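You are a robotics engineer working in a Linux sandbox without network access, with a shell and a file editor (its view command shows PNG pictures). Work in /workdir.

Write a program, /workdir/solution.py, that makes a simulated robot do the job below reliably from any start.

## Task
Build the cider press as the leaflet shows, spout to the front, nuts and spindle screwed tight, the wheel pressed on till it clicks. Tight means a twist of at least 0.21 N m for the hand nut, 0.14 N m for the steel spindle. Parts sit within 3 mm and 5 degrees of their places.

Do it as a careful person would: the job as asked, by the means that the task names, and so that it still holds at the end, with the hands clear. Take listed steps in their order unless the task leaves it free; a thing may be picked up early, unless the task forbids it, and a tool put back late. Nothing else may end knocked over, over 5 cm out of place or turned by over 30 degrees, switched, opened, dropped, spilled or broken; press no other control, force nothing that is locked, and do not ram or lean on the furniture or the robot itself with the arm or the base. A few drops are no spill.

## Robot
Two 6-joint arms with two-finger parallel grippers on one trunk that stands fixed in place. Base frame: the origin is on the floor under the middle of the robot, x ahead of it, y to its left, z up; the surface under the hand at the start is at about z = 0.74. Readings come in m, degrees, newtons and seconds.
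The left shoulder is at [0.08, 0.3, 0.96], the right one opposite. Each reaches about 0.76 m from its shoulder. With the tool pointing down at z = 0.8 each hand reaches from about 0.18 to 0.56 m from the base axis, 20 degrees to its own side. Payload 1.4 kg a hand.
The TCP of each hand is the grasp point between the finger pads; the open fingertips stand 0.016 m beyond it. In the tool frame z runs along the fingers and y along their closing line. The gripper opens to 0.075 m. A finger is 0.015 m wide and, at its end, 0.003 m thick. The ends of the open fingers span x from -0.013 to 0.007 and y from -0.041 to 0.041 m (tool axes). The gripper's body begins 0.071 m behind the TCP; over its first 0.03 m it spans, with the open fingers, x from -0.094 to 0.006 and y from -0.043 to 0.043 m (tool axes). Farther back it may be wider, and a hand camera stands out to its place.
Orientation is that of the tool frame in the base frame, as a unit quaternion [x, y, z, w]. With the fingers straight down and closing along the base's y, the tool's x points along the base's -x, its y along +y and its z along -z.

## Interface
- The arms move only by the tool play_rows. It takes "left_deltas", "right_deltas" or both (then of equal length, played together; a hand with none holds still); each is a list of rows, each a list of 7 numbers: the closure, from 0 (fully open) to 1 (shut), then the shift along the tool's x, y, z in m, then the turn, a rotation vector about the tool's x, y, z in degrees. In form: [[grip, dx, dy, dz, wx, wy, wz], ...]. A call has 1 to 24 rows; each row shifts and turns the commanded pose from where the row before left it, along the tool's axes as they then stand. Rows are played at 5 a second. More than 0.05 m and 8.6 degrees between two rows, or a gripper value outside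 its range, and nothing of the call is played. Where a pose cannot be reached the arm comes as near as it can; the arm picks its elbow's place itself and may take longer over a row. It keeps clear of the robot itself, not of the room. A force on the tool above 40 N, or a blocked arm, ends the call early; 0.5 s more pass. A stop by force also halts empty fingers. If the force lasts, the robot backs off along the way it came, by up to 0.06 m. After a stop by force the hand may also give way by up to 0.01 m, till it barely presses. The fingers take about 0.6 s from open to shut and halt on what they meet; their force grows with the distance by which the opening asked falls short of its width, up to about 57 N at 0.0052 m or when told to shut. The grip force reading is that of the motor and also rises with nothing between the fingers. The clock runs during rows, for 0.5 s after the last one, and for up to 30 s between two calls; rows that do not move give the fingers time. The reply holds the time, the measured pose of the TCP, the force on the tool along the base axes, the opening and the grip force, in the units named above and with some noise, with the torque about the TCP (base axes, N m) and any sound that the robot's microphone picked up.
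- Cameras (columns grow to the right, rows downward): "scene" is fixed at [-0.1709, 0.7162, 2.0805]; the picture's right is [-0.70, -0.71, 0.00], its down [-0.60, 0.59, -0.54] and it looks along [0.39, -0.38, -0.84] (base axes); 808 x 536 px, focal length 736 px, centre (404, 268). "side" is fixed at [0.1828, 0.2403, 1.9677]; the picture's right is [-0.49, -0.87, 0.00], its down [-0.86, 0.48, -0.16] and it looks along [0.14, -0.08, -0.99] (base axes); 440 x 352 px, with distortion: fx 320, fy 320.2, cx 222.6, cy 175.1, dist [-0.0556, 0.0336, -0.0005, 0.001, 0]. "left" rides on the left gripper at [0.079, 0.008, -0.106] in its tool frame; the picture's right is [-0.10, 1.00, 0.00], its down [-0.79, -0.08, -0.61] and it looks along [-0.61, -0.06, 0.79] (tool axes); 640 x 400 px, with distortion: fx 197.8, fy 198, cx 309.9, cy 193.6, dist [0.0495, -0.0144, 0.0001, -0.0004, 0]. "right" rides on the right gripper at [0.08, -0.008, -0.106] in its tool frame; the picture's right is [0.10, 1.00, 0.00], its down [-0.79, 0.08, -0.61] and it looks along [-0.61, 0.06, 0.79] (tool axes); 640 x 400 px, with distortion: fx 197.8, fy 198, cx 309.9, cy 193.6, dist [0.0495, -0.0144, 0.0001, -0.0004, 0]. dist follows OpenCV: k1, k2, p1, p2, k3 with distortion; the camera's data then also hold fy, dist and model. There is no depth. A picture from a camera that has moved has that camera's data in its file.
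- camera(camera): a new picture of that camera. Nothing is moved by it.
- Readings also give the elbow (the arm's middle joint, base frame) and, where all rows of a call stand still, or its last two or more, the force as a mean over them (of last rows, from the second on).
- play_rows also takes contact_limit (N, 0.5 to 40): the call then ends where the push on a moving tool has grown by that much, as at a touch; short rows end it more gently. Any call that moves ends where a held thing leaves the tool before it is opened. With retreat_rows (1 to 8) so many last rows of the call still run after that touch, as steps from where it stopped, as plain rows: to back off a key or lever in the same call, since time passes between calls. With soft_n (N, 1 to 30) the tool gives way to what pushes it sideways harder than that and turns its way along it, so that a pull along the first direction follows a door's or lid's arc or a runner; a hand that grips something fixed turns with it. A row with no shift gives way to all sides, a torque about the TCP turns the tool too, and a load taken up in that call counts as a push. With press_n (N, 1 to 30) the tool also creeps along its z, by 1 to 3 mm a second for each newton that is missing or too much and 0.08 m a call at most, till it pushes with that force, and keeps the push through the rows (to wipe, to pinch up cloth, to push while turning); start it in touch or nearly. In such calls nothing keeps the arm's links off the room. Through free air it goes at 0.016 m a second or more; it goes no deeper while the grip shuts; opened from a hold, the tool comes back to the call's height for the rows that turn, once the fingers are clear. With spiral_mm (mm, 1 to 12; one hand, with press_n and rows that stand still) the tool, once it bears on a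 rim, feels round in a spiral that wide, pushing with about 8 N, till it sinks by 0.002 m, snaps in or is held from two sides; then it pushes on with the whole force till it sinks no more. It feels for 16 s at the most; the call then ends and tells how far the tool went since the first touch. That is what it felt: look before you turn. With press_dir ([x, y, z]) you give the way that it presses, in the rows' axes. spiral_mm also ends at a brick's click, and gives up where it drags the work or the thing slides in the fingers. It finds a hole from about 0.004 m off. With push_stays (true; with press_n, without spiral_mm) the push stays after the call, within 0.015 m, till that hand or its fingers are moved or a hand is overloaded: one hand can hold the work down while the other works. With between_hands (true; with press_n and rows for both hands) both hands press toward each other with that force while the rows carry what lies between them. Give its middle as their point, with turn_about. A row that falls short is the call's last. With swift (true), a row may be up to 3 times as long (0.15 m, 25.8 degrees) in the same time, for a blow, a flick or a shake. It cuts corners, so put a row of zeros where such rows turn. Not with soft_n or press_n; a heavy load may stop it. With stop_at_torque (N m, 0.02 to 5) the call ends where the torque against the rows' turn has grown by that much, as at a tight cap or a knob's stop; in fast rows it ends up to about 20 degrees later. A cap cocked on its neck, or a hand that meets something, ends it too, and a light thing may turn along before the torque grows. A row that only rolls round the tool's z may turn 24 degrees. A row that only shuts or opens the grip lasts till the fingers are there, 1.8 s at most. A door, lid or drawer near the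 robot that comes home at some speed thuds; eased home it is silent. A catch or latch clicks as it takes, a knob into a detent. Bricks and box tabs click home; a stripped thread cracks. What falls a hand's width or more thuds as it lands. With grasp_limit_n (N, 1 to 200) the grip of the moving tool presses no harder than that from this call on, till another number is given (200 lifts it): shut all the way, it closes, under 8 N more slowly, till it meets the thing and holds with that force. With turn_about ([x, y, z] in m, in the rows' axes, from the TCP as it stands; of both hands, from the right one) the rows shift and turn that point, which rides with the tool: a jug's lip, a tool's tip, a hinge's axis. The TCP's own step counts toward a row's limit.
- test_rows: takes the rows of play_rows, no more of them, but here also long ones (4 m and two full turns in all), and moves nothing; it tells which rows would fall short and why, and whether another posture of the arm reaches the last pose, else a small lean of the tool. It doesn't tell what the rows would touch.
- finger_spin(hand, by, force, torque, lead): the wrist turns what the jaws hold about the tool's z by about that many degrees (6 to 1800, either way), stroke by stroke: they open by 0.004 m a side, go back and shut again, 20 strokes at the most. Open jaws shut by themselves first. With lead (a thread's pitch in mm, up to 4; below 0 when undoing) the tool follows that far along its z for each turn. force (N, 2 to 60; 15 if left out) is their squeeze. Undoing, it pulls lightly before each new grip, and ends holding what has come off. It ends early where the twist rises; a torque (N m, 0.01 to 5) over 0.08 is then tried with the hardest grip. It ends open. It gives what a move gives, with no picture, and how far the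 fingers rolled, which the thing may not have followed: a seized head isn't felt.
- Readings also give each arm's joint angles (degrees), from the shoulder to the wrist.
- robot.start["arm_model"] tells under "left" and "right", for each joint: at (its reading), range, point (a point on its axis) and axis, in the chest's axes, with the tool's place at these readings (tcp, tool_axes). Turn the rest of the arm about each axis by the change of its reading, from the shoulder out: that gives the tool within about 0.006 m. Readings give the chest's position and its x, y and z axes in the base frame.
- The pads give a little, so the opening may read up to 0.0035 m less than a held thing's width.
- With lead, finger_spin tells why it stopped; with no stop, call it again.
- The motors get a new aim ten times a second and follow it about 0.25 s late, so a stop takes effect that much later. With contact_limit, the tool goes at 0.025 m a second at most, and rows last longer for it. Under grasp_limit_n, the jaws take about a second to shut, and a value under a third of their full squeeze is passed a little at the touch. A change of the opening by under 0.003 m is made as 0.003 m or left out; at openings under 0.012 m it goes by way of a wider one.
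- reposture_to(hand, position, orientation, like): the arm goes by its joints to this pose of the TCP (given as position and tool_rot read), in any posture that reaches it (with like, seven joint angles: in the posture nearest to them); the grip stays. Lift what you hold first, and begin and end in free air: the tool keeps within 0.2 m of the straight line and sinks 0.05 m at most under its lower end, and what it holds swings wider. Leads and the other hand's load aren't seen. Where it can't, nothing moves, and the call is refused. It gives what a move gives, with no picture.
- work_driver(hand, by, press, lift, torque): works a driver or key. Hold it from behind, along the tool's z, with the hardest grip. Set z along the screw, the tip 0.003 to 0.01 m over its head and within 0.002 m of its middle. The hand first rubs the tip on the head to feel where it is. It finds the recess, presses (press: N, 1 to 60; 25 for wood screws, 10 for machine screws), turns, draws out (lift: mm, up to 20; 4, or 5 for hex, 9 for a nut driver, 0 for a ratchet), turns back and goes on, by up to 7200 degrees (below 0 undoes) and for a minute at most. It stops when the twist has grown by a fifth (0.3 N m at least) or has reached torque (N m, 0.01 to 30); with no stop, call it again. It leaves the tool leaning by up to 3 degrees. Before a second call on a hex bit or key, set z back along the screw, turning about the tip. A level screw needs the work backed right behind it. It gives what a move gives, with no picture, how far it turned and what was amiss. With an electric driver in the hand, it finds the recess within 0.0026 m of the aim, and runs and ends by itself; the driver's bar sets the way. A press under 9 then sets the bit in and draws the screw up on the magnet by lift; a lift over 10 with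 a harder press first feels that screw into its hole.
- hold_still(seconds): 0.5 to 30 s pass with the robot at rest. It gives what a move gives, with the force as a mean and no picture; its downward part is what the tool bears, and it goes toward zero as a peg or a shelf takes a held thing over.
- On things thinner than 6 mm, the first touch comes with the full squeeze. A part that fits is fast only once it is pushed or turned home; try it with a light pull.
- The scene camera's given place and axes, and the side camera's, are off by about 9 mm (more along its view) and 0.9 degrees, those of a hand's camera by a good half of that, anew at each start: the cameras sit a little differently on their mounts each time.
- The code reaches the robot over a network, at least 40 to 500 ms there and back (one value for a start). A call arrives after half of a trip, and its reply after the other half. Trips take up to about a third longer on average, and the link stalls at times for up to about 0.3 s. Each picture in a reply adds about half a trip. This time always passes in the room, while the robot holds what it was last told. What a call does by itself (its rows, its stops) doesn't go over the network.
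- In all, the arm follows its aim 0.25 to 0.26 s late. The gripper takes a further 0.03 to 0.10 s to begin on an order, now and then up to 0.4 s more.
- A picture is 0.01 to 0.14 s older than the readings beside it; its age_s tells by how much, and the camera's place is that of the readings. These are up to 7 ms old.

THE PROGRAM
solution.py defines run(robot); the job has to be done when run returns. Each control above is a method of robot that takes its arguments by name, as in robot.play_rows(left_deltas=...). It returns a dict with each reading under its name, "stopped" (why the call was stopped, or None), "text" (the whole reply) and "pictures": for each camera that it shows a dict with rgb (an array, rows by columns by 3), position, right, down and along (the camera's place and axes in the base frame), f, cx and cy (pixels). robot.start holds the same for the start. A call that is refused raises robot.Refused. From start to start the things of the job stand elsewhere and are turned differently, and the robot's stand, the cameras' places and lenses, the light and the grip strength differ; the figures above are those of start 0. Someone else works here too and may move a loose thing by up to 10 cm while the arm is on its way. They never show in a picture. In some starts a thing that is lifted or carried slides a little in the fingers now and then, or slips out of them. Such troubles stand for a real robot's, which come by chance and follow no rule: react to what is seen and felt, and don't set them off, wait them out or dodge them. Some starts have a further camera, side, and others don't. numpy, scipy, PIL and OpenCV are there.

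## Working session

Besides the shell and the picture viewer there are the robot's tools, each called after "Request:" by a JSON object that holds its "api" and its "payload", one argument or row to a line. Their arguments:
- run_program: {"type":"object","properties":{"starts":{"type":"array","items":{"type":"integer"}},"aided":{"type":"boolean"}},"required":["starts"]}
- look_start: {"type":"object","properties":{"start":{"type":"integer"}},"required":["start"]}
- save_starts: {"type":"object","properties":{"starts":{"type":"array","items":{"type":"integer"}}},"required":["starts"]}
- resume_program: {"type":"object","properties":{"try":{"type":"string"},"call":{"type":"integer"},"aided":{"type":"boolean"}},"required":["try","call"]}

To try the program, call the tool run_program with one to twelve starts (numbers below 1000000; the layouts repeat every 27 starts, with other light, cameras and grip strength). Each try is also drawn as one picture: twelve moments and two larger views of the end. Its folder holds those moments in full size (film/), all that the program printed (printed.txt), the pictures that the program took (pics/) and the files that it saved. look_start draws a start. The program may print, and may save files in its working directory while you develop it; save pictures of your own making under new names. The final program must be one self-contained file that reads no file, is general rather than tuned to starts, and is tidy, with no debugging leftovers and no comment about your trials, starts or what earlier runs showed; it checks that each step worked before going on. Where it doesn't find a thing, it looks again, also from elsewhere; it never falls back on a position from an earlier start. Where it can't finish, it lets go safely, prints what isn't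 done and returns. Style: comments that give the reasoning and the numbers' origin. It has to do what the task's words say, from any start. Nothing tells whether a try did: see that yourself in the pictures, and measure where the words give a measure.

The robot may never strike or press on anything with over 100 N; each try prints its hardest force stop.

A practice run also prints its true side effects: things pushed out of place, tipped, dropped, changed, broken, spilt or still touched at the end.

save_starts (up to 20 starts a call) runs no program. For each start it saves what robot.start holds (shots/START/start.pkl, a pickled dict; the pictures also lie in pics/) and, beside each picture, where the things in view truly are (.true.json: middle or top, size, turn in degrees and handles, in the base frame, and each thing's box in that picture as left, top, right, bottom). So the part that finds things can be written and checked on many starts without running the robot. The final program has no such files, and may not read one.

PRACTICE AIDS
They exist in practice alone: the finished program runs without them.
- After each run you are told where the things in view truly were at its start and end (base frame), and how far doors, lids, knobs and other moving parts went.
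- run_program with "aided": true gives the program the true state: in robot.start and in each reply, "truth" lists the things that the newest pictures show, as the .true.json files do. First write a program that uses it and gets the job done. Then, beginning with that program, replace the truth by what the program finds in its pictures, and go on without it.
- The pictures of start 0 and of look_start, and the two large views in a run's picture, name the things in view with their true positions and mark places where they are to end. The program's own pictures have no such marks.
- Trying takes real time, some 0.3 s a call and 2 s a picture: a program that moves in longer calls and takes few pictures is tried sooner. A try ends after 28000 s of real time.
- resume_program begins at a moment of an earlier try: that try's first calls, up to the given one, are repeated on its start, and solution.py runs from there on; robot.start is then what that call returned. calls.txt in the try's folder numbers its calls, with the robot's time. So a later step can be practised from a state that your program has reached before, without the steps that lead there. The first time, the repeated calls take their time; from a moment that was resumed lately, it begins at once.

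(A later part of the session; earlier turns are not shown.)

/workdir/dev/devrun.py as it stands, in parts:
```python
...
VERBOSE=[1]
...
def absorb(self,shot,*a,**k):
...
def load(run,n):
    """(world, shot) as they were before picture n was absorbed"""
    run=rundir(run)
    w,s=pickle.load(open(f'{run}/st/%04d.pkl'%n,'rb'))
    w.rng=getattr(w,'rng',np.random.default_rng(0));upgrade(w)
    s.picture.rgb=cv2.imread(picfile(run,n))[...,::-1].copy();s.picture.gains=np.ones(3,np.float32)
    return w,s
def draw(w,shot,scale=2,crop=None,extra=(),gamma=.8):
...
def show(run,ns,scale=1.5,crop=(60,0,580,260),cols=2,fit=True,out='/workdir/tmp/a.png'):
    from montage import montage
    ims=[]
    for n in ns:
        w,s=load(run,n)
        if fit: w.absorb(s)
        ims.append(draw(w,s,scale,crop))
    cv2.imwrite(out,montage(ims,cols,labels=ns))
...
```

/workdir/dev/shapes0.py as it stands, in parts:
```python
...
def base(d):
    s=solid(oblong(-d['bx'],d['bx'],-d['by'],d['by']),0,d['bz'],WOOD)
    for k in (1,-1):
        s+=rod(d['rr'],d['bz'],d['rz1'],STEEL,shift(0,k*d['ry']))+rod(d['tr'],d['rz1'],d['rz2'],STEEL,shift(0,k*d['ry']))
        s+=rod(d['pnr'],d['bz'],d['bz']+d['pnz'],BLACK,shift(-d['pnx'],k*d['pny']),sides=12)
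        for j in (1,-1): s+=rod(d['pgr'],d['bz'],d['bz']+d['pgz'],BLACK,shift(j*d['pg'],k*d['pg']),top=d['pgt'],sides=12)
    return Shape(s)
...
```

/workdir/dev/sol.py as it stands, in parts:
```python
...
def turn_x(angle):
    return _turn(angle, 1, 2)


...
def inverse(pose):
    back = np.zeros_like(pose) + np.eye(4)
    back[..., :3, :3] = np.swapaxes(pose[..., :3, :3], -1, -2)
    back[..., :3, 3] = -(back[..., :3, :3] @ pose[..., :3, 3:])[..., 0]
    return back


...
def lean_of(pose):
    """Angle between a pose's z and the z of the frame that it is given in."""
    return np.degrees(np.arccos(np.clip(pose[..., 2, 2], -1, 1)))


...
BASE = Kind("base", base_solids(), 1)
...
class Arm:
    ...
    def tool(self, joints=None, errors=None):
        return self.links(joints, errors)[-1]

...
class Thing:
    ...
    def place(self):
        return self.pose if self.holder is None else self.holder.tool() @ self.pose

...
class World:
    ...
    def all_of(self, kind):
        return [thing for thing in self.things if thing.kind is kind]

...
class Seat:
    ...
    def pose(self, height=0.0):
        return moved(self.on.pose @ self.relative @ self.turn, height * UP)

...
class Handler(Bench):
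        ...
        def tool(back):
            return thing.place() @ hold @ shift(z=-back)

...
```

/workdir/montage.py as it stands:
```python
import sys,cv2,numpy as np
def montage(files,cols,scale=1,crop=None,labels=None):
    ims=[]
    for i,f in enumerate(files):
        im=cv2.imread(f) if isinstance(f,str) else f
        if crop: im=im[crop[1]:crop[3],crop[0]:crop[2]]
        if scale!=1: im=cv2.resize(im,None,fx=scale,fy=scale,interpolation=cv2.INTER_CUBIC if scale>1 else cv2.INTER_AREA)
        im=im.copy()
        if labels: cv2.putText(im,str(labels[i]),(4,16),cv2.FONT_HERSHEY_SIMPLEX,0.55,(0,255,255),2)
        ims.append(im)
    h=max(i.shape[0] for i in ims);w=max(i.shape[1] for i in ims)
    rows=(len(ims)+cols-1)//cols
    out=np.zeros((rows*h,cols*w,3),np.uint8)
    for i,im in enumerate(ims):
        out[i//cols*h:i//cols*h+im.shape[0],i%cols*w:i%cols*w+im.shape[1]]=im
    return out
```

```bash
cd /workdir/runs; sed -n 255,358p 045_start339/log.txt | cut -c1-190
```

```text
-- fit 8 stave call 343 t 688.4
    direct stave 0.7 343  F [-0.4 -0.8  1.1] w24.0   
    take stave right grip 0 tilt 27 at [ 0.34 -0.34  0.8 ] None
  #347 r cam 0.9mm 0.41° (0.2s) 
  #349 r cam 0.4mm 0.12° (0.1s) 
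  #351 r cam 1.5mm 0.33° (0.2s) 
  #360 r cam 1.3mm 0.43° (0.4s) bas100/74 sta*61/31
  #367 r cam 2.9mm 0.29° (0.4s) bas90/80 sta*42/28
  #369 r cam 0.9mm 0.14° (0.4s) bas96/76 sta*34/32
  #373 r cam 0.4mm 0.07° (0.4s) bas96/78 sta*44/34
  #377 r cam 1.4mm 0.11° (0.4s) bas97/74 sta*70/54
  #379 r cam 0.7mm 0.19° (0.3s) bas94/71 sta*62/29
    hover 379 [2.1 -1.2 21.3 | -2.1 -0.9 -0.7] F [ 1.2  1.4 -0.5] w9.0 m62/29  
    down 380 [3.6 -2.5 20.6 | -2.1 -0.9 -0.9] F [3.2 0.7 0.5] w9.0 m62/29  
    down 381 [4.9 0.1 19.6 | -1.6 -0.9 -0.4] F [-1.2 -0.3  0.3] w9.0 m62/29  
    down 382 [4.3 1.6 18.8 | 0.5 -1.3 0.0] F [-0.9 -1.7  2.5] w9.0 m62/29  
  #383 r cam 0.8mm 0.25° (0.4s) bas97/71 sta*34/50
    look 383 [3.3 2.1 19.1 | 0.7 -1.2 0.5] F [-0.9 -1.7  2.5] w9.0 m34/50  
  #387 r cam 0.9mm 0.09° (0.4s) bas94/70 sta*45/53
    look 387 [3.3 -7.0 24.1 | -4.0 -0.8 0.1] F [0.6 0.3 0.2] w9.0 m45/53  
  #390 r cam 0.3mm 0.05° (0.3s) bas97/71 sta*28/14
  #393 l cam 0.1mm 0.17° (0.3s) bas96/133 sta*84/72
    cross 393 [3.0 3.9 23.4 | 5.7 -0.5 -0.2] F [ 0.1 -0.4 -0.8] w75.0 m84/72  
  #396 r cam 0.2mm 0.04° (0.3s) bas95/71 sta*75/20
  #402 r cam 0.5mm 0.13° (0.3s) bas97/76 sta*94/34
  #409 r cam 0.8mm 0.07° (0.3s) bas98/74 sta*89/19
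  #416 r cam 0.2mm 0.06° (0.3s) bas97/75 sta*85/20
  #423 r cam 0.4mm 0.12° (0.4s) bas94/76 sta*39/28
    hover 423 [2.4 -1.2 20.8 | -2.2 -0.4 0.1] F [-0.6 -1.1  0.1] w9.0 m39/28  
    down 424 [2.2 -1.1 20.4 | -2.3 -0.3 0.1] F [0.2 0.6 0.8] w9.0 m39/28  
    down 425 [3.0 1.2 20.2 | -1.7 -0.3 -0.4] F [1.5 1.7 4.1] w9.0 m39/28  
    down 426 [2.6 4.0 19.2 | 0.8 -0.8 0.2] F [ 0.7 -0.3  3.6] w9.0 m39/28  
  #427 r cam 0.8mm 0.12° (0.4s) bas95/71 sta*79/24
    look 427 [3.0 3.5 19.9 | 0.9 -0.9 0.1] F [ 0.7 -0.3  3.6] w9.0 m79/24  
  #432 r cam 0.4mm 0.09° (0.3s) bas98/73 sta*23/13
    look 432 [2.9 1.0 20.2 | 0.1 -0.8 -0.1] F [-0.2 -0.3 -0.6] w9.0 m23/13  
  #435 r cam 0.4mm 0.07° (0.3s) bas95/73 sta*8/12
  #438 l cam 0.4mm 0.16° (0.3s) bas98/201 sta*87/70
    cross 438 [2.8 -0.4 19.0 | -0.2 -0.7 -0.3] F [ 0.  -0.1  0. ] w75.0 m87/70  
  #441 r cam 0.4mm 0.07° (0.3s) bas97/72 sta*100/30
  #444 r cam 0.9mm 0.09° (0.3s) bas97/71 sta*51/37
  #447 r cam 0.7mm 0.08° (0.4s) bas97/72 sta*55/38
  #449 r cam 0.8mm 0.05° (0.4s) bas95/70 sta*7/39
    hover 449 [0.5 -0.3 21.0 | -2.3 -0.5 0.0] F [ 0.2  0.3 -0.9] w9.0 m7/39  
    down 450 [-1.3 -0.7 17.9 | -2.6 -0.2 0.1] F [ 0.9 -0.1  1.1] w9.0 m7/39  
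    down 451 [0.2 -0.4 17.3 | -1.9 0.1 -0.1] F [ 0.4 -0.2  1.9] w9.0 m7/39  
    down 452 [0.5 2.7 17.5 | 0.8 -0.7 0.1] F [ 0.8 -1.1  2.4] w9.0 m7/39  
  #453 r cam 0.6mm 0.10° (0.3s) bas95/71 sta*17/39
    look 453 [0.8 2.9 18.1 | 0.9 -0.7 0.1] F [ 0.8 -1.1  2.4] w9.0 m17/39  
  #458 r cam 0.7mm 0.19° (0.2s) bas97/72 sta*58/36
    look 458 [2.2 3.1 17.9 | 1.0 -0.9 0.2] F [ 0.8  0.4 -0.3] w9.0 m58/36  
  #461 r cam 0.8mm 0.11° (0.2s) bas97/70 sta*24/37
  #465 l cam 1.0mm 0.25° (0.2s) bas97/82 sta*93/60
    cross 465 [0.3 5.7 17.2 | 2.1 -0.6 0.3] F [-0.1  1.4 -0.8] w75.0 m93/60  
  #470 r cam 0.4mm 0.04° (0.2s) bas97/70 sta*0/26
  #476 r cam 1.2mm 0.17° (0.3s) bas95/71 sta*39/63
  #478 r cam 0.3mm 0.09° (0.2s) bas97/73 sta*46/52
    hover 478 [1.4 -0.4 20.2 | -2.1 -0.9 0.6] F [-0.5 -1.1 -0.2] w9.0 m46/52  
    down 479 [-0.4 -1.8 13.9 | -2.5 -0.4 0.7] F [-1.7 -1.2 -1.3] w9.0 m46/52  
    down 480 [2.7 2.4 14.1 | -1.7 -0.3 -0.2] F [2.1 2.2 2.4] w9.0 m46/52  
    down 481 [3.5 2.3 13.4 | 1.0 -0.4 -0.2] F [-1.2 -1.1 -0.1] w9.0 m46/52  
  #482 r cam 1.1mm 0.11° (0.2s) bas93/74 sta*96/29
    look 482 [3.0 6.7 16.0 | 2.5 -0.7 -0.3] F [-1.2 -1.1 -0.1] w9.0 m96/29  
  #487 r cam 1.8mm 0.24° (0.2s) bas97/76 sta*30/10
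    look 487 [1.9 -1.3 15.7 | 0.0 0.0 -0.3] F [-0.6  0.1  0. ] w9.0 m30/10  
  #490 r cam 1.4mm 0.21° (0.3s) bas94/79 sta*40/37
  #494 l cam 1.5mm 0.27° (0.2s) bas100/84 sta*88/113
    cross 494 [-0.6 -8.3 16.3 | -3.1 0.5 -0.1] F [-0.1  0.5 -1.2] w75.0 m88/113  
  #498 r cam 0.3mm 0.10° (0.3s) bas98/77 sta*10/38
  #502 r cam 0.6mm 0.08° (0.3s) bas98/72 sta*38/34
  #504 r cam 0.8mm 0.07° (0.3s) bas97/71 sta*45/40
    hover 504 [1.1 -1.9 18.1 | -2.3 -0.6 0.2] F [0.5 1.  0.4] w9.0 m45/40  
    down 505 [2.0 -3.3 17.8 | -2.2 -0.5 0.0] F [-0.9 -0.7 -0.3] w9.0 m45/40  
    down 506 [1.7 0.4 12.2 | -1.9 0.0 0.0] F [-1.6 -0.8 -0.5] w9.0 m45/40  
    down 507 [1.1 2.8 11.0 | 0.4 -0.5 0.4] F [ 0.  -0.4 -0.5] w9.0 m45/40  
  #508 r cam 0.5mm 0.07° (0.2s) bas94/71 sta*43/46
    look 508 [1.0 3.1 11.4 | 0.4 -0.4 0.5] F [ 0.  -0.4 -0.5] w9.0 m43/46  
  #511 r cam 0.9mm 0.05° (0.2s) bas93/73
    left 511 [1.4 0.3 -1.5 | 0.8 0.3 3.1] F [ 0.9  0.9 -0.3] w24.0 m58/56  
++ done 8 stave fails 0 at [-60.5 1.2 30.1 | -0.4 1.7 -89.0] truth None
== snap s08 call 511 t 1006.3
-- fit 9 stave call 511 t 1006.3
    direct stave 0.7 511  F [0.1 0.  0.1] w75.0   
    take stave right grip 0 tilt 27 at [ 0.39 -0.29  0.8 ] None
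  #514 r cam 2.5mm 0.12° (0.1s) bas96/110
  #517 r cam 0.2mm 0.13° (0.1s) bas93/105 rin37/16
  #519 r cam 1.0mm 0.22° (0.1s) bas90/108 sta41/17 rin30/10
  #525 r cam 1.0mm 0.26° (0.3s) bas91/238 sta33/107 sta11/151 sta*100/44
  #530 r cam 0.6mm 0.04° (0.3s) bas84/226 sta23/110 sta12/148 sta*100/42
    hover 530 [0.2 1.4 22.6 | 0.7 1.6 0.1] F [ 0.  -0.4 -1.2] w9.0 m100/42  
    down 531 [-3.4 0.7 13.2 | 0.0 2.7 0.1] F [-0.3 -0.9  0.1] w9.0 m100/42  
    down 532 [2.4 -1.7 13.7 | -0.1 1.7 -0.1] F [-0.3 -0.1 -0.8] w9.0 m100/42  
    down 533 [1.8 -1.0 5.3 | 0.0 -0.0 -0.4] F [0.2 1.3 0. ] w9.0 m100/42  
  #534 r cam 1.1mm 0.08° (0.3s) bas90/212 sta19/116 sta11/181 sta*100/36
    look 534 [2.2 0.3 5.2 | 0.0 -0.3 -0.2] F [0.2 1.3 0. ] w9.0 m100/36  
  #537 r cam 1.8mm 0.16° (0.2s) bas87/231 sta8/128
    left 537 [0.6 0.6 -0.9 | 0.1 -1.4 0.0] F [-1.1  0.  -0.7] w24.0 m96/31  
  #543 l cam 0.2mm 0.19° (0.3s) bas100/103 sta11/77
  #547 l cam 1.2mm 0.23° (0.3s) bas95/80 sta38/71
    drift pan [-0.12 -0.7   0.  ] 547  F [ 0.8 -0.6  0.5] w75.0 m86/154  
++ done 9 stave fails 0 at [-2.2 -60.9 30.0 | 0.3 0.1 -2.0] truth None
== snap s09 call 547 t 1082.5
  #550 l cam 2.4mm 0.38° (0.3s) bas98/82
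  #554 l cam 0.9mm 0.24° (0.3s) bas96/120
```

```bash
cd /workdir/runs; sed -n 1,116p 045_start348/log.txt | grep -v "^  #" | cut -c1-330; sed -n 1,36p 045_start348/log.txt | cut -c1-120;  sed -n 163,176p 045_start348/log.txt | cut -c1-200
```

```text
    rack of staves 0.58 98  F [ 0.1 -0.3  0.1] w75.1   
    beam 0.90 98  F [ 0.1 -0.3  0.1] w75.1   
    hoop 0.89 98  F [ 0.1 -0.3  0.1] w75.1   
    ring 0.95 98  F [ 0.1 -0.3  0.1] w75.1   
    ram 0.78 98  F [ 0.1 -0.3  0.1] w75.1   
    wheel 0.93 98  F [ 0.1 -0.3  0.1] w75.1   
    cup 0.23 98  F [ 0.1 -0.3  0.1] w75.1   
    nut 0.87 98  F [ 0.1 -0.3  0.1] w75.1   
    nut 0.93 98  F [ 0.1 -0.3  0.1] w75.1   
    pan 0.80 98  F [ 0.1 -0.3  0.1] w75.1   
    spindle 0.71 98  F [ 0.1 -0.3  0.1] w75.1   
survey base[487 155] rack[ 326 -212] beam[310 124] hoop[676 -30] ring[581 456] ram[ 668 -326] wheel[507 664] cup[335 -70] nut[397 632] nut[307 329] pan[377 474] spindle[445 -91]
  #7 l cam 5.2mm 2.95° (0.1s) bas79/174
  #10 l cam 13.5mm 5.82° (0.1s) bas99/234
  #13 l cam 16.4mm 0.94° (0.0s) bas100/180
  #17 l cam 4.5mm 0.96° (0.0s) bas99/242
  #21 l cam 2.2mm 0.85° (0.1s) bas100/214
  #24 l cam 1.4mm 0.55° (0.0s) bas96/246
  #27 l cam 1.2mm 0.25° (0.1s) bas99/237
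  #30 l cam 1.0mm 0.19° (0.0s) bas100/68
  #33 l cam 0.4mm 0.23° (0.0s) bas100/52
  #36 l cam 0.2mm 0.13° (0.0s) bas100/50
  #48 r cam 18.7mm 0.83° (0.1s) bas94/241
  #51 r cam 8.8mm 0.71° (0.1s) bas79/215
  #77 r cam 0.6mm 0.40° (0.1s) bas96/258
  #80 r cam 1.6mm 0.11° (0.0s) bas98/190
  #83 r cam 0.7mm 0.22° (0.1s) bas96/215
  #86 r cam 1.0mm 0.40° (0.0s) bas96/214
  #89 r cam 0.8mm 0.39° (0.1s) bas81/253
  #92 r cam 0.5mm 0.16° (0.0s) bas97/67
  #95 r cam 0.3mm 0.07° (0.0s) bas100/18
  #98 r cam 1.2mm 0.11° (0.0s) bas100/64
    rack of staves 0.58 98  F [ 0.1 -0.3  0.1] w75.1   
    beam 0.90 98  F [ 0.1 -0.3  0.1] w75.1   
    hoop 0.89 98  F [ 0.1 -0.3  0.1] w75.1   
    ring 0.95 98  F [ 0.1 -0.3  0.1] w75.1   
    ram 0.78 98  F [ 0.1 -0.3  0.1] w75.1   
    wheel 0.93 98  F [ 0.1 -0.3  0.1] w75.1   
    cup 0.23 98  F [ 0.1 -0.3  0.1] w75.1   
    nut 0.87 98  F [ 0.1 -0.3  0.1] w75.1   
    nut 0.93 98  F [ 0.1 -0.3  0.1] w75.1   
  #7 l cam 0.8mm 0.29° (0.2s) bas100/165
  #10 l cam 0.2mm 0.17° (0.2s) bas99/237 rac40/20
  #13 l cam 0.4mm 0.14° (0.1s) bas100/179
  #17 l cam 0.4mm 0.26° (0.2s) bas99/238 cup42/28
  #21 l cam 1.1mm 0.16° (0.1s) bas99/216
  #24 l cam 0.5mm 0.21° (0.2s) bas99/268 cup14/14
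  #27 l cam 0.5mm 0.12° (0.2s) bas99/238 rac44/70 cup34/55
-- fit 2 stave call 166 t 350.3
    direct stave 1.3 166  F [-0.6  0.3 -0.9] w30.2   
    take stave left grip 0 tilt 42 at [ 0.35 -0.18  0.8 ] None
  #169 l cam 0.8mm 0.44° (0.3s) sta28/14 sta0/16
  #171 l cam 0.3mm 0.24° (0.2s) sta18/11 sta0/12 sta38/75
While fitting the stave: the stave is not where it was.
== snap t0171 call 171 t 390.1
  #182 r cam 0.9mm 0.22° (0.3s) bas80/109 sta0/28 sta0/36 cup5/57
  #186 r cam 1.4mm 0.29° (0.2s) bas92/141 sta13/30 sta21/33 rin24/49
  #189 r cam 0.7mm 0.36° (0.2s) bas90/141 sta8/24 rin33/30 cup15/26
-- fit 2 stave call 189 t 429.7
    direct stave 1.4 189  F [ 0.5 -0.2 -0.1] w24.1   
    take stave left grip 0 tilt 42 at [ 0.35 -0.18  0.8 ] None
  #196 l cam 0.6mm 0.13° (0.2s) sta9/11 sta0/14 sta44/161
```

```bash
cd /workdir/dev; cat > t50.py <<'E'
from devrun import *
VERBOSE[0]=0
show('045_start339',[360,379,393,438,465,494,504,508,511,543],scale=2.2,crop=(150,20,450,240),cols=3)
E
python t50.py
```

```text
(no output)
```

View /workdir/tmp/a.png

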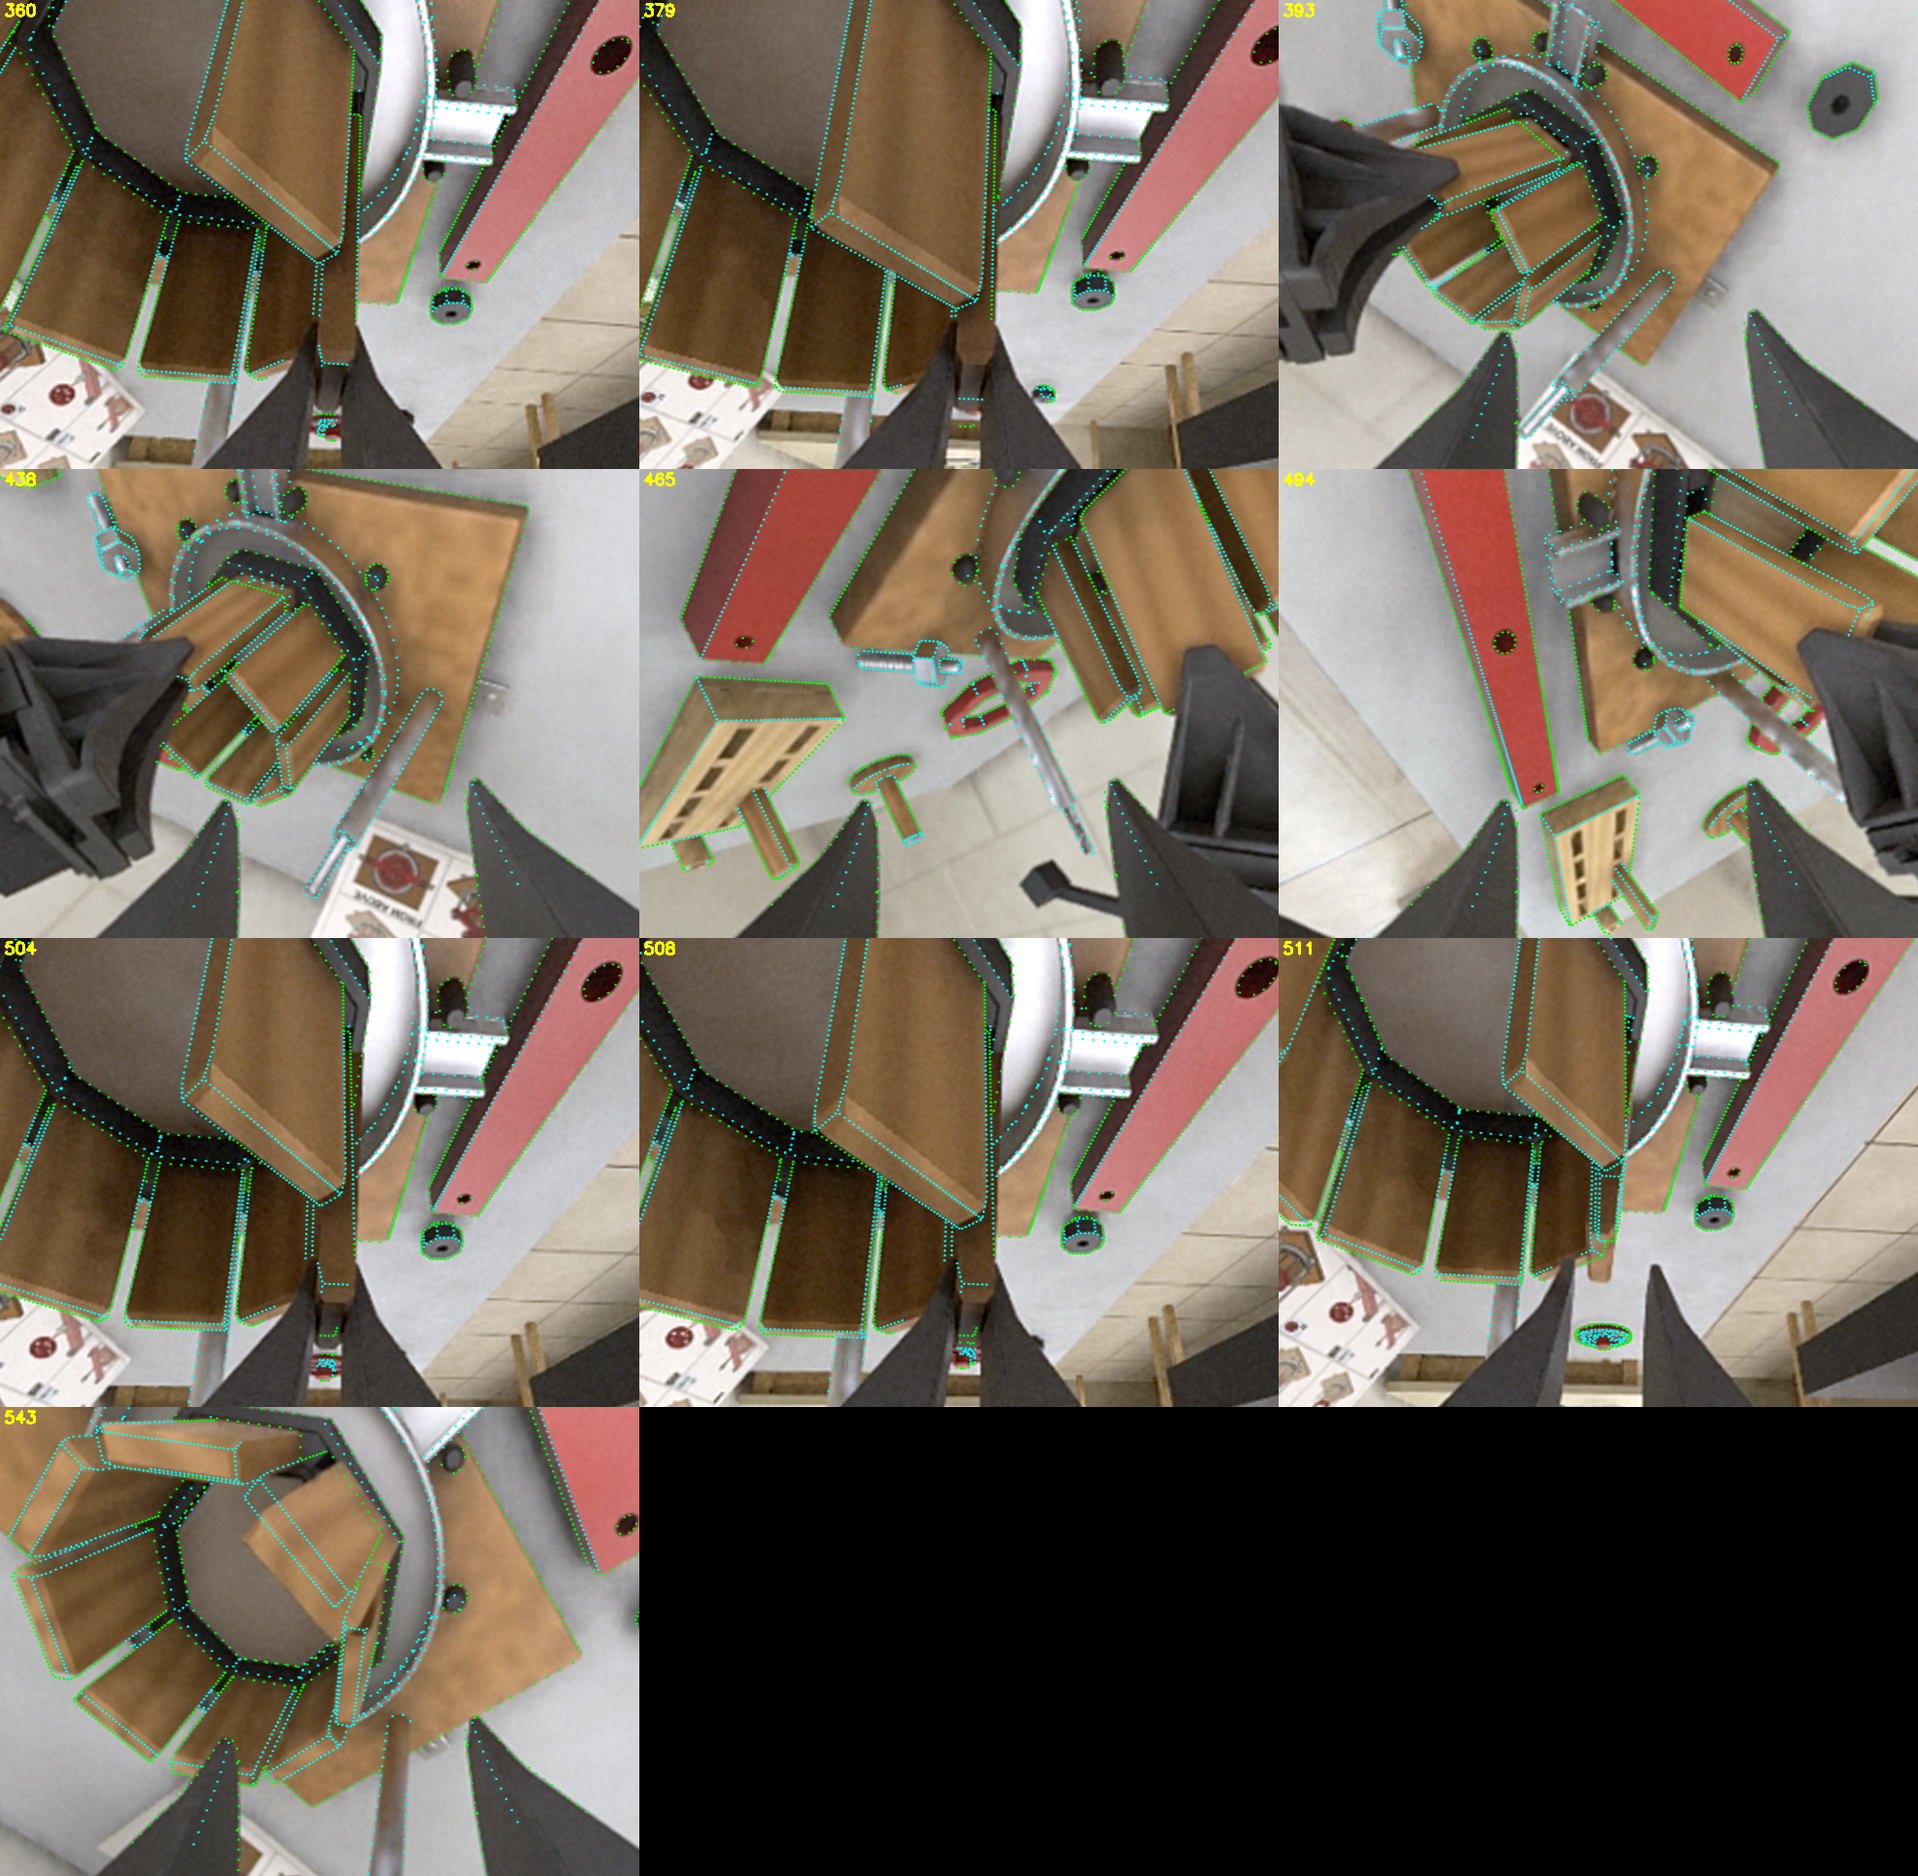

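```bash
cd /workdir/dev; cat > t50.py <<'E'
from devrun import *
VERBOSE[0]=0
run='045_start339'
for n in [360,367,369,373,377,379,383,387,390,393,396,402,409,416,423,427,432,435,438,441,444,447,449,453,458,461,465,470,476,478,482,487,490,494,498,502,504,508]:
    w,s=load(run,n);a=w.arms[1];th=a.held;b0=th.pose.copy();w.absorb(s);base=w.all_of(BASE)[0]
    t=inverse(base.pose)@a.tool();grip=inverse(th.pose)[:3,3]*1e3
    sd=np.sqrt(np.diag(w.cov)[th.slot])*[1e3,1e3,1e3,1,1,1]
    print(n,s.arm.hand[0],'tcp',(t[:3,3]*1e3).round(1),'tilt %.1f'%lean_of(t@turn_x(180)),'tcp in stave',grip.round(1),'rel tilt %.1f'%lean_of(inverse(th.pose)@turn_x(180)),'foot',((inverse(base.pose)@th.place())[:3,3]*1e3).round(1),'m%d/%d'%(th.match*100,th.points),'sd',sd.round(1))
from montage import montage
ims=[]
for n,crop in ((393,(240,20,380,160)),(438,(180,40,360,180)),(465,(300,0,480,140)),(494,(280,0,460,140))):
    w,s=load(run,n);w.absorb(s);ims.append(draw(w,s,5,crop))
cv2.imwrite('/workdir/tmp/a.png',montage(ims,2))
E
python t50.py
```

```text
360 r tcp [-61.9  -3.8 149.6] tilt 26.7 tcp in stave [ 3.8  0.2 92.3] rel tilt 27.3 foot [-60.6  -0.8  57.2] m61/31 sd [1.2 0.5 0.9 0.3 0.5 0.6]
367 r tcp [-62.8  -1.2 139.7] tilt 24.8 tcp in stave [ 3.8  0.2 92.3] rel tilt 27.3 foot [-62.1  -1.2  47.3] m42/28 sd [1.2 0.5 0.9 0.3 0.5 0.6]
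369 r tcp [-61.7  -2.4 140.7] tilt 24.9 tcp in stave [ 3.8  0.2 92.3] rel tilt 27.3 foot [-60.9  -2.4  48.3] m34/32 sd [1.2 0.5 0.9 0.3 0.5 0.6]
373 r tcp [-61.5  -2.3 144.4] tilt 25.1 tcp in stave [ 3.8  0.2 92.3] rel tilt 27.3 foot [-60.   -1.8  52. ] m44/34 sd [1.2 0.5 0.9 0.3 0.5 0.6]
377 r tcp [-61.   -1.6 145.2] tilt 25.3 tcp in stave [ 7.5 -0.2 87.2] rel tilt 34.6 foot [-57.8  -8.3  58. ] m70/54 sd [32.3  1.1  6.2  0.8 19.   1.3]
379 r tcp [-61.1  -4.7 137.4] tilt 32.2 tcp in stave [ 6.7 -0.5 85.9] rel tilt 34.4 foot [-59.2  -1.2  51.4] m62/29 sd [31.3  0.8  5.5  0.5 18.4  1.1]
383 r tcp [-60.   -5.1 134.9] tilt 35.0 tcp in stave [ 6.7 -0.5 85.9] rel tilt 34.4 foot [-57.7   2.7  49.2] m34/50 sd [31.3  0.8  5.5  0.5 18.4  1.1]
387 r tcp [-59.3  -6.2 135.5] tilt 34.7 tcp in stave [ 5.4 -0.7 81.2] rel tilt 38.7 foot [-57.7  -6.4  54.2] m45/53 sd [30.4  0.7  4.3  0.4 17.8  1. ]
390 r tcp [-59.4  -6.  139.7] tilt 34.6 tcp in stave [ 5.4 -0.7 81.2] rel tilt 38.7 foot [-57.9  -6.4  58.4] m28/14 sd [30.6  0.7  4.5  0.4 18.   1. ]
393 l tcp [-59.6  -6.  139.6] tilt 34.5 tcp in stave [ 2.2 -0.9 86.8] rel tilt 28.8 foot [-57.8   4.8  53.4] m84/72 sd [0.9 0.6 1.1 0.4 0.6 0.7]
396 r tcp [-59.6  -6.1 139.5] tilt 34.5 tcp in stave [ 2.1 -0.5 87.4] rel tilt 29.0 foot [-57.6   4.4  52.8] m75/20 sd [0.8 0.5 0.8 0.3 0.6 0.6]
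402 r tcp [-59.3   0.1 136.5] tilt 26.7 tcp in stave [ 2.1 -0.7 87.4] rel tilt 29.4 foot [-57.5  -1.9  49.1] m94/34 sd [0.7 0.4 0.8 0.2 0.5 0.5]
409 r tcp [-59.9   0.6 136.5] tilt 26.3 tcp in stave [ 2.1 -0.9 87.4] rel tilt 29.5 foot [-57.2  -2.2  49.1] m89/19 sd [0.7 0.3 0.7 0.2 0.5 0.5]
416 r tcp [-59.8   0.6 137.1] tilt 26.8 tcp in stave [ 2.1 -1.  87.5] rel tilt 29.7 foot [-57.5  -1.8  49.7] m85/20 sd [0.7 0.3 0.7 0.2 0.4 0.4]
423 r tcp [-59.9   1.  138.5] tilt 27.5 tcp in stave [ 2.1 -1.  87.5] rel tilt 29.7 foot [-58.5  -0.3  51. ] m39/28 sd [0.7 0.3 0.7 0.2 0.4 0.4]
427 r tcp [-59.9   1.1 137.4] tilt 30.5 tcp in stave [ 2.1 -0.9 87.5] rel tilt 29.6 foot [-57.6   4.7  50. ] m79/24 sd [2.  0.3 0.8 0.2 1.3 0.4]
432 r tcp [-59.8  -0.1 137.8] tilt 29.7 tcp in stave [ 2.1 -0.9 87.5] rel tilt 29.6 foot [-57.9   2.1  50.3] m23/13 sd [2.8 0.3 1.  0.2 1.8 0.4]
435 r tcp [-60.   -0.4 138.6] tilt 29.7 tcp in stave [ 2.1 -0.9 87.5] rel tilt 29.6 foot [-58.2   1.8  51.1] m8/12 sd [4.9 0.4 1.4 0.3 3.1 0.5]
438 l tcp [-59.6  -0.1 138.7] tilt 29.6 tcp in stave [ 1.2 -0.9 89.6] rel tilt 29.8 foot [-57.9   0.8  49.2] m87/70 sd [1.  0.5 1.  0.3 0.6 0.4]
441 r tcp [-59.4   0.2 139.3] tilt 29.8 tcp in stave [ 0.7 -0.8 90.4] rel tilt 29.6 foot [-57.    1.3  48.9] m100/30 sd [0.8 0.4 0.8 0.2 0.4 0.4]
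444 r tcp [-60.2   2.6 141.6] tilt 27.4 tcp in stave [ 0.6 -0.8 90.6] rel tilt 29.6 foot [-59.   -0.4  51.1] m51/37 sd [0.8 0.4 0.7 0.2 0.4 0.4]
447 r tcp [-60.4   2.8 141.7] tilt 27.3 tcp in stave [ 0.5 -0.9 90.7] rel tilt 29.7 foot [-59.   -0.5  51.1] m55/38 sd [0.8 0.3 0.7 0.2 0.4 0.3]
449 r tcp [-61.7   4.2 141.8] tilt 27.4 tcp in stave [ 0.5 -0.9 90.7] rel tilt 29.7 foot [-60.4   1.   51.1] m7/39 sd [0.8 0.3 0.7 0.2 0.4 0.3]
453 r tcp [-61.8   2.3 139. ] tilt 30.6 tcp in stave [ 0.5 -0.9 90.7] rel tilt 29.7 foot [-60.    4.2  48.3] m17/39 sd [2.2 0.4 0.8 0.2 1.3 0.4]
458 r tcp [-60.5   2.2 139. ] tilt 29.8 tcp in stave [ 0.5 -1.  91. ] rel tilt 28.9 foot [-58.4   4.2  48.1] m58/36 sd [1.2 0.3 0.7 0.2 0.7 0.3]
461 r tcp [-62.1   1.2 141.5] tilt 29.4 tcp in stave [ 0.5 -1.  91. ] rel tilt 28.9 foot [-60.5   2.7  50.6] m24/37 sd [4.2 0.4 1.2 0.2 2.6 0.4]
465 l tcp [-61.9   1.3 142.1] tilt 29.5 tcp in stave [ 2.2 -0.7 94.8] rel tilt 27.5 foot [-60.4   7.   47.4] m93/60 sd [0.5 0.5 0.4 0.3 0.2 0.4]
470 r tcp [-61.6   1.6 142.8] tilt 29.6 tcp in stave [ 2.2 -0.7 94.7] rel tilt 27.5 foot [-60.    7.5  48.3] m0/26 sd [0.4 0.5 0.4 0.3 0.2 0.4]
476 r tcp [-61.9   2.7 145.1] tilt 25.3 tcp in stave [ 2.3 -0.7 94.7] rel tilt 27.5 foot [-60.1   1.6  50.4] m39/63 sd [0.4 0.5 0.4 0.3 0.2 0.4]
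478 r tcp [-61.3   2.  145.1] tilt 25.4 tcp in stave [ 2.2 -0.7 94.7] rel tilt 27.5 foot [-59.4   0.8  50.4] m46/52 sd [0.4 0.5 0.4 0.3 0.2 0.4]
482 r tcp [-59.1   0.4 138.5] tilt 28.4 tcp in stave [ 3.3 -0.7 92.6] rel tilt 26.0 foot [-57.6   7.8  46.1] m96/29 sd [2.3 0.4 1.9 0.2 0.5 0.5]
487 r tcp [-59.2  -3.3 138.6] tilt 26.0 tcp in stave [ 3.3 -0.7 92.6] rel tilt 26.0 foot [-58.8   0.1  45.9] m30/10 sd [3.1 0.4 2.  0.3 1.3 0.6]
490 r tcp [-60.3  -4.4 143.3] tilt 25.9 tcp in stave [ 3.3 -0.7 92.7] rel tilt 26.0 foot [-60.3  -1.3  50.6] m40/37 sd [5.2 0.5 2.2 0.3 2.8 0.6]
494 l tcp [-60.5  -3.9 143.8] tilt 25.9 tcp in stave [ 2.3 -0.4 97.3] rel tilt 28.9 foot [-61.5  -6.9  46.5] m88/113 sd [0.6 0.5 0.7 0.3 0.3 0.4]
498 r tcp [-59.8  -4.  144.4] tilt 26.1 tcp in stave [ 2.4 -0.4 97.3] rel tilt 29.0 foot [-60.4  -6.7  47.1] m10/38 sd [0.5 0.5 0.6 0.3 0.3 0.4]
502 r tcp [-60.7   0.8 145.4] tilt 26.7 tcp in stave [ 2.4 -0.4 97.3] rel tilt 29.0 foot [-59.8  -0.7  48.1] m38/34 sd [0.5 0.5 0.6 0.3 0.3 0.4]
504 r tcp [-60.7   0.9 145.6] tilt 26.7 tcp in stave [ 2.4 -0.4 97.2] rel tilt 29.0 foot [-59.8  -0.6  48.3] m45/40 sd [0.5 0.5 0.6 0.3 0.3 0.4]
508 r tcp [-60.5   1.4 138.8] tilt 29.4 tcp in stave [ 2.4 -0.4 97.2] rel tilt 29.0 foot [-59.7   4.5  41.6] m43/46 sd [2.2 0.5 0.8 0.3 1.3 0.5]
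```

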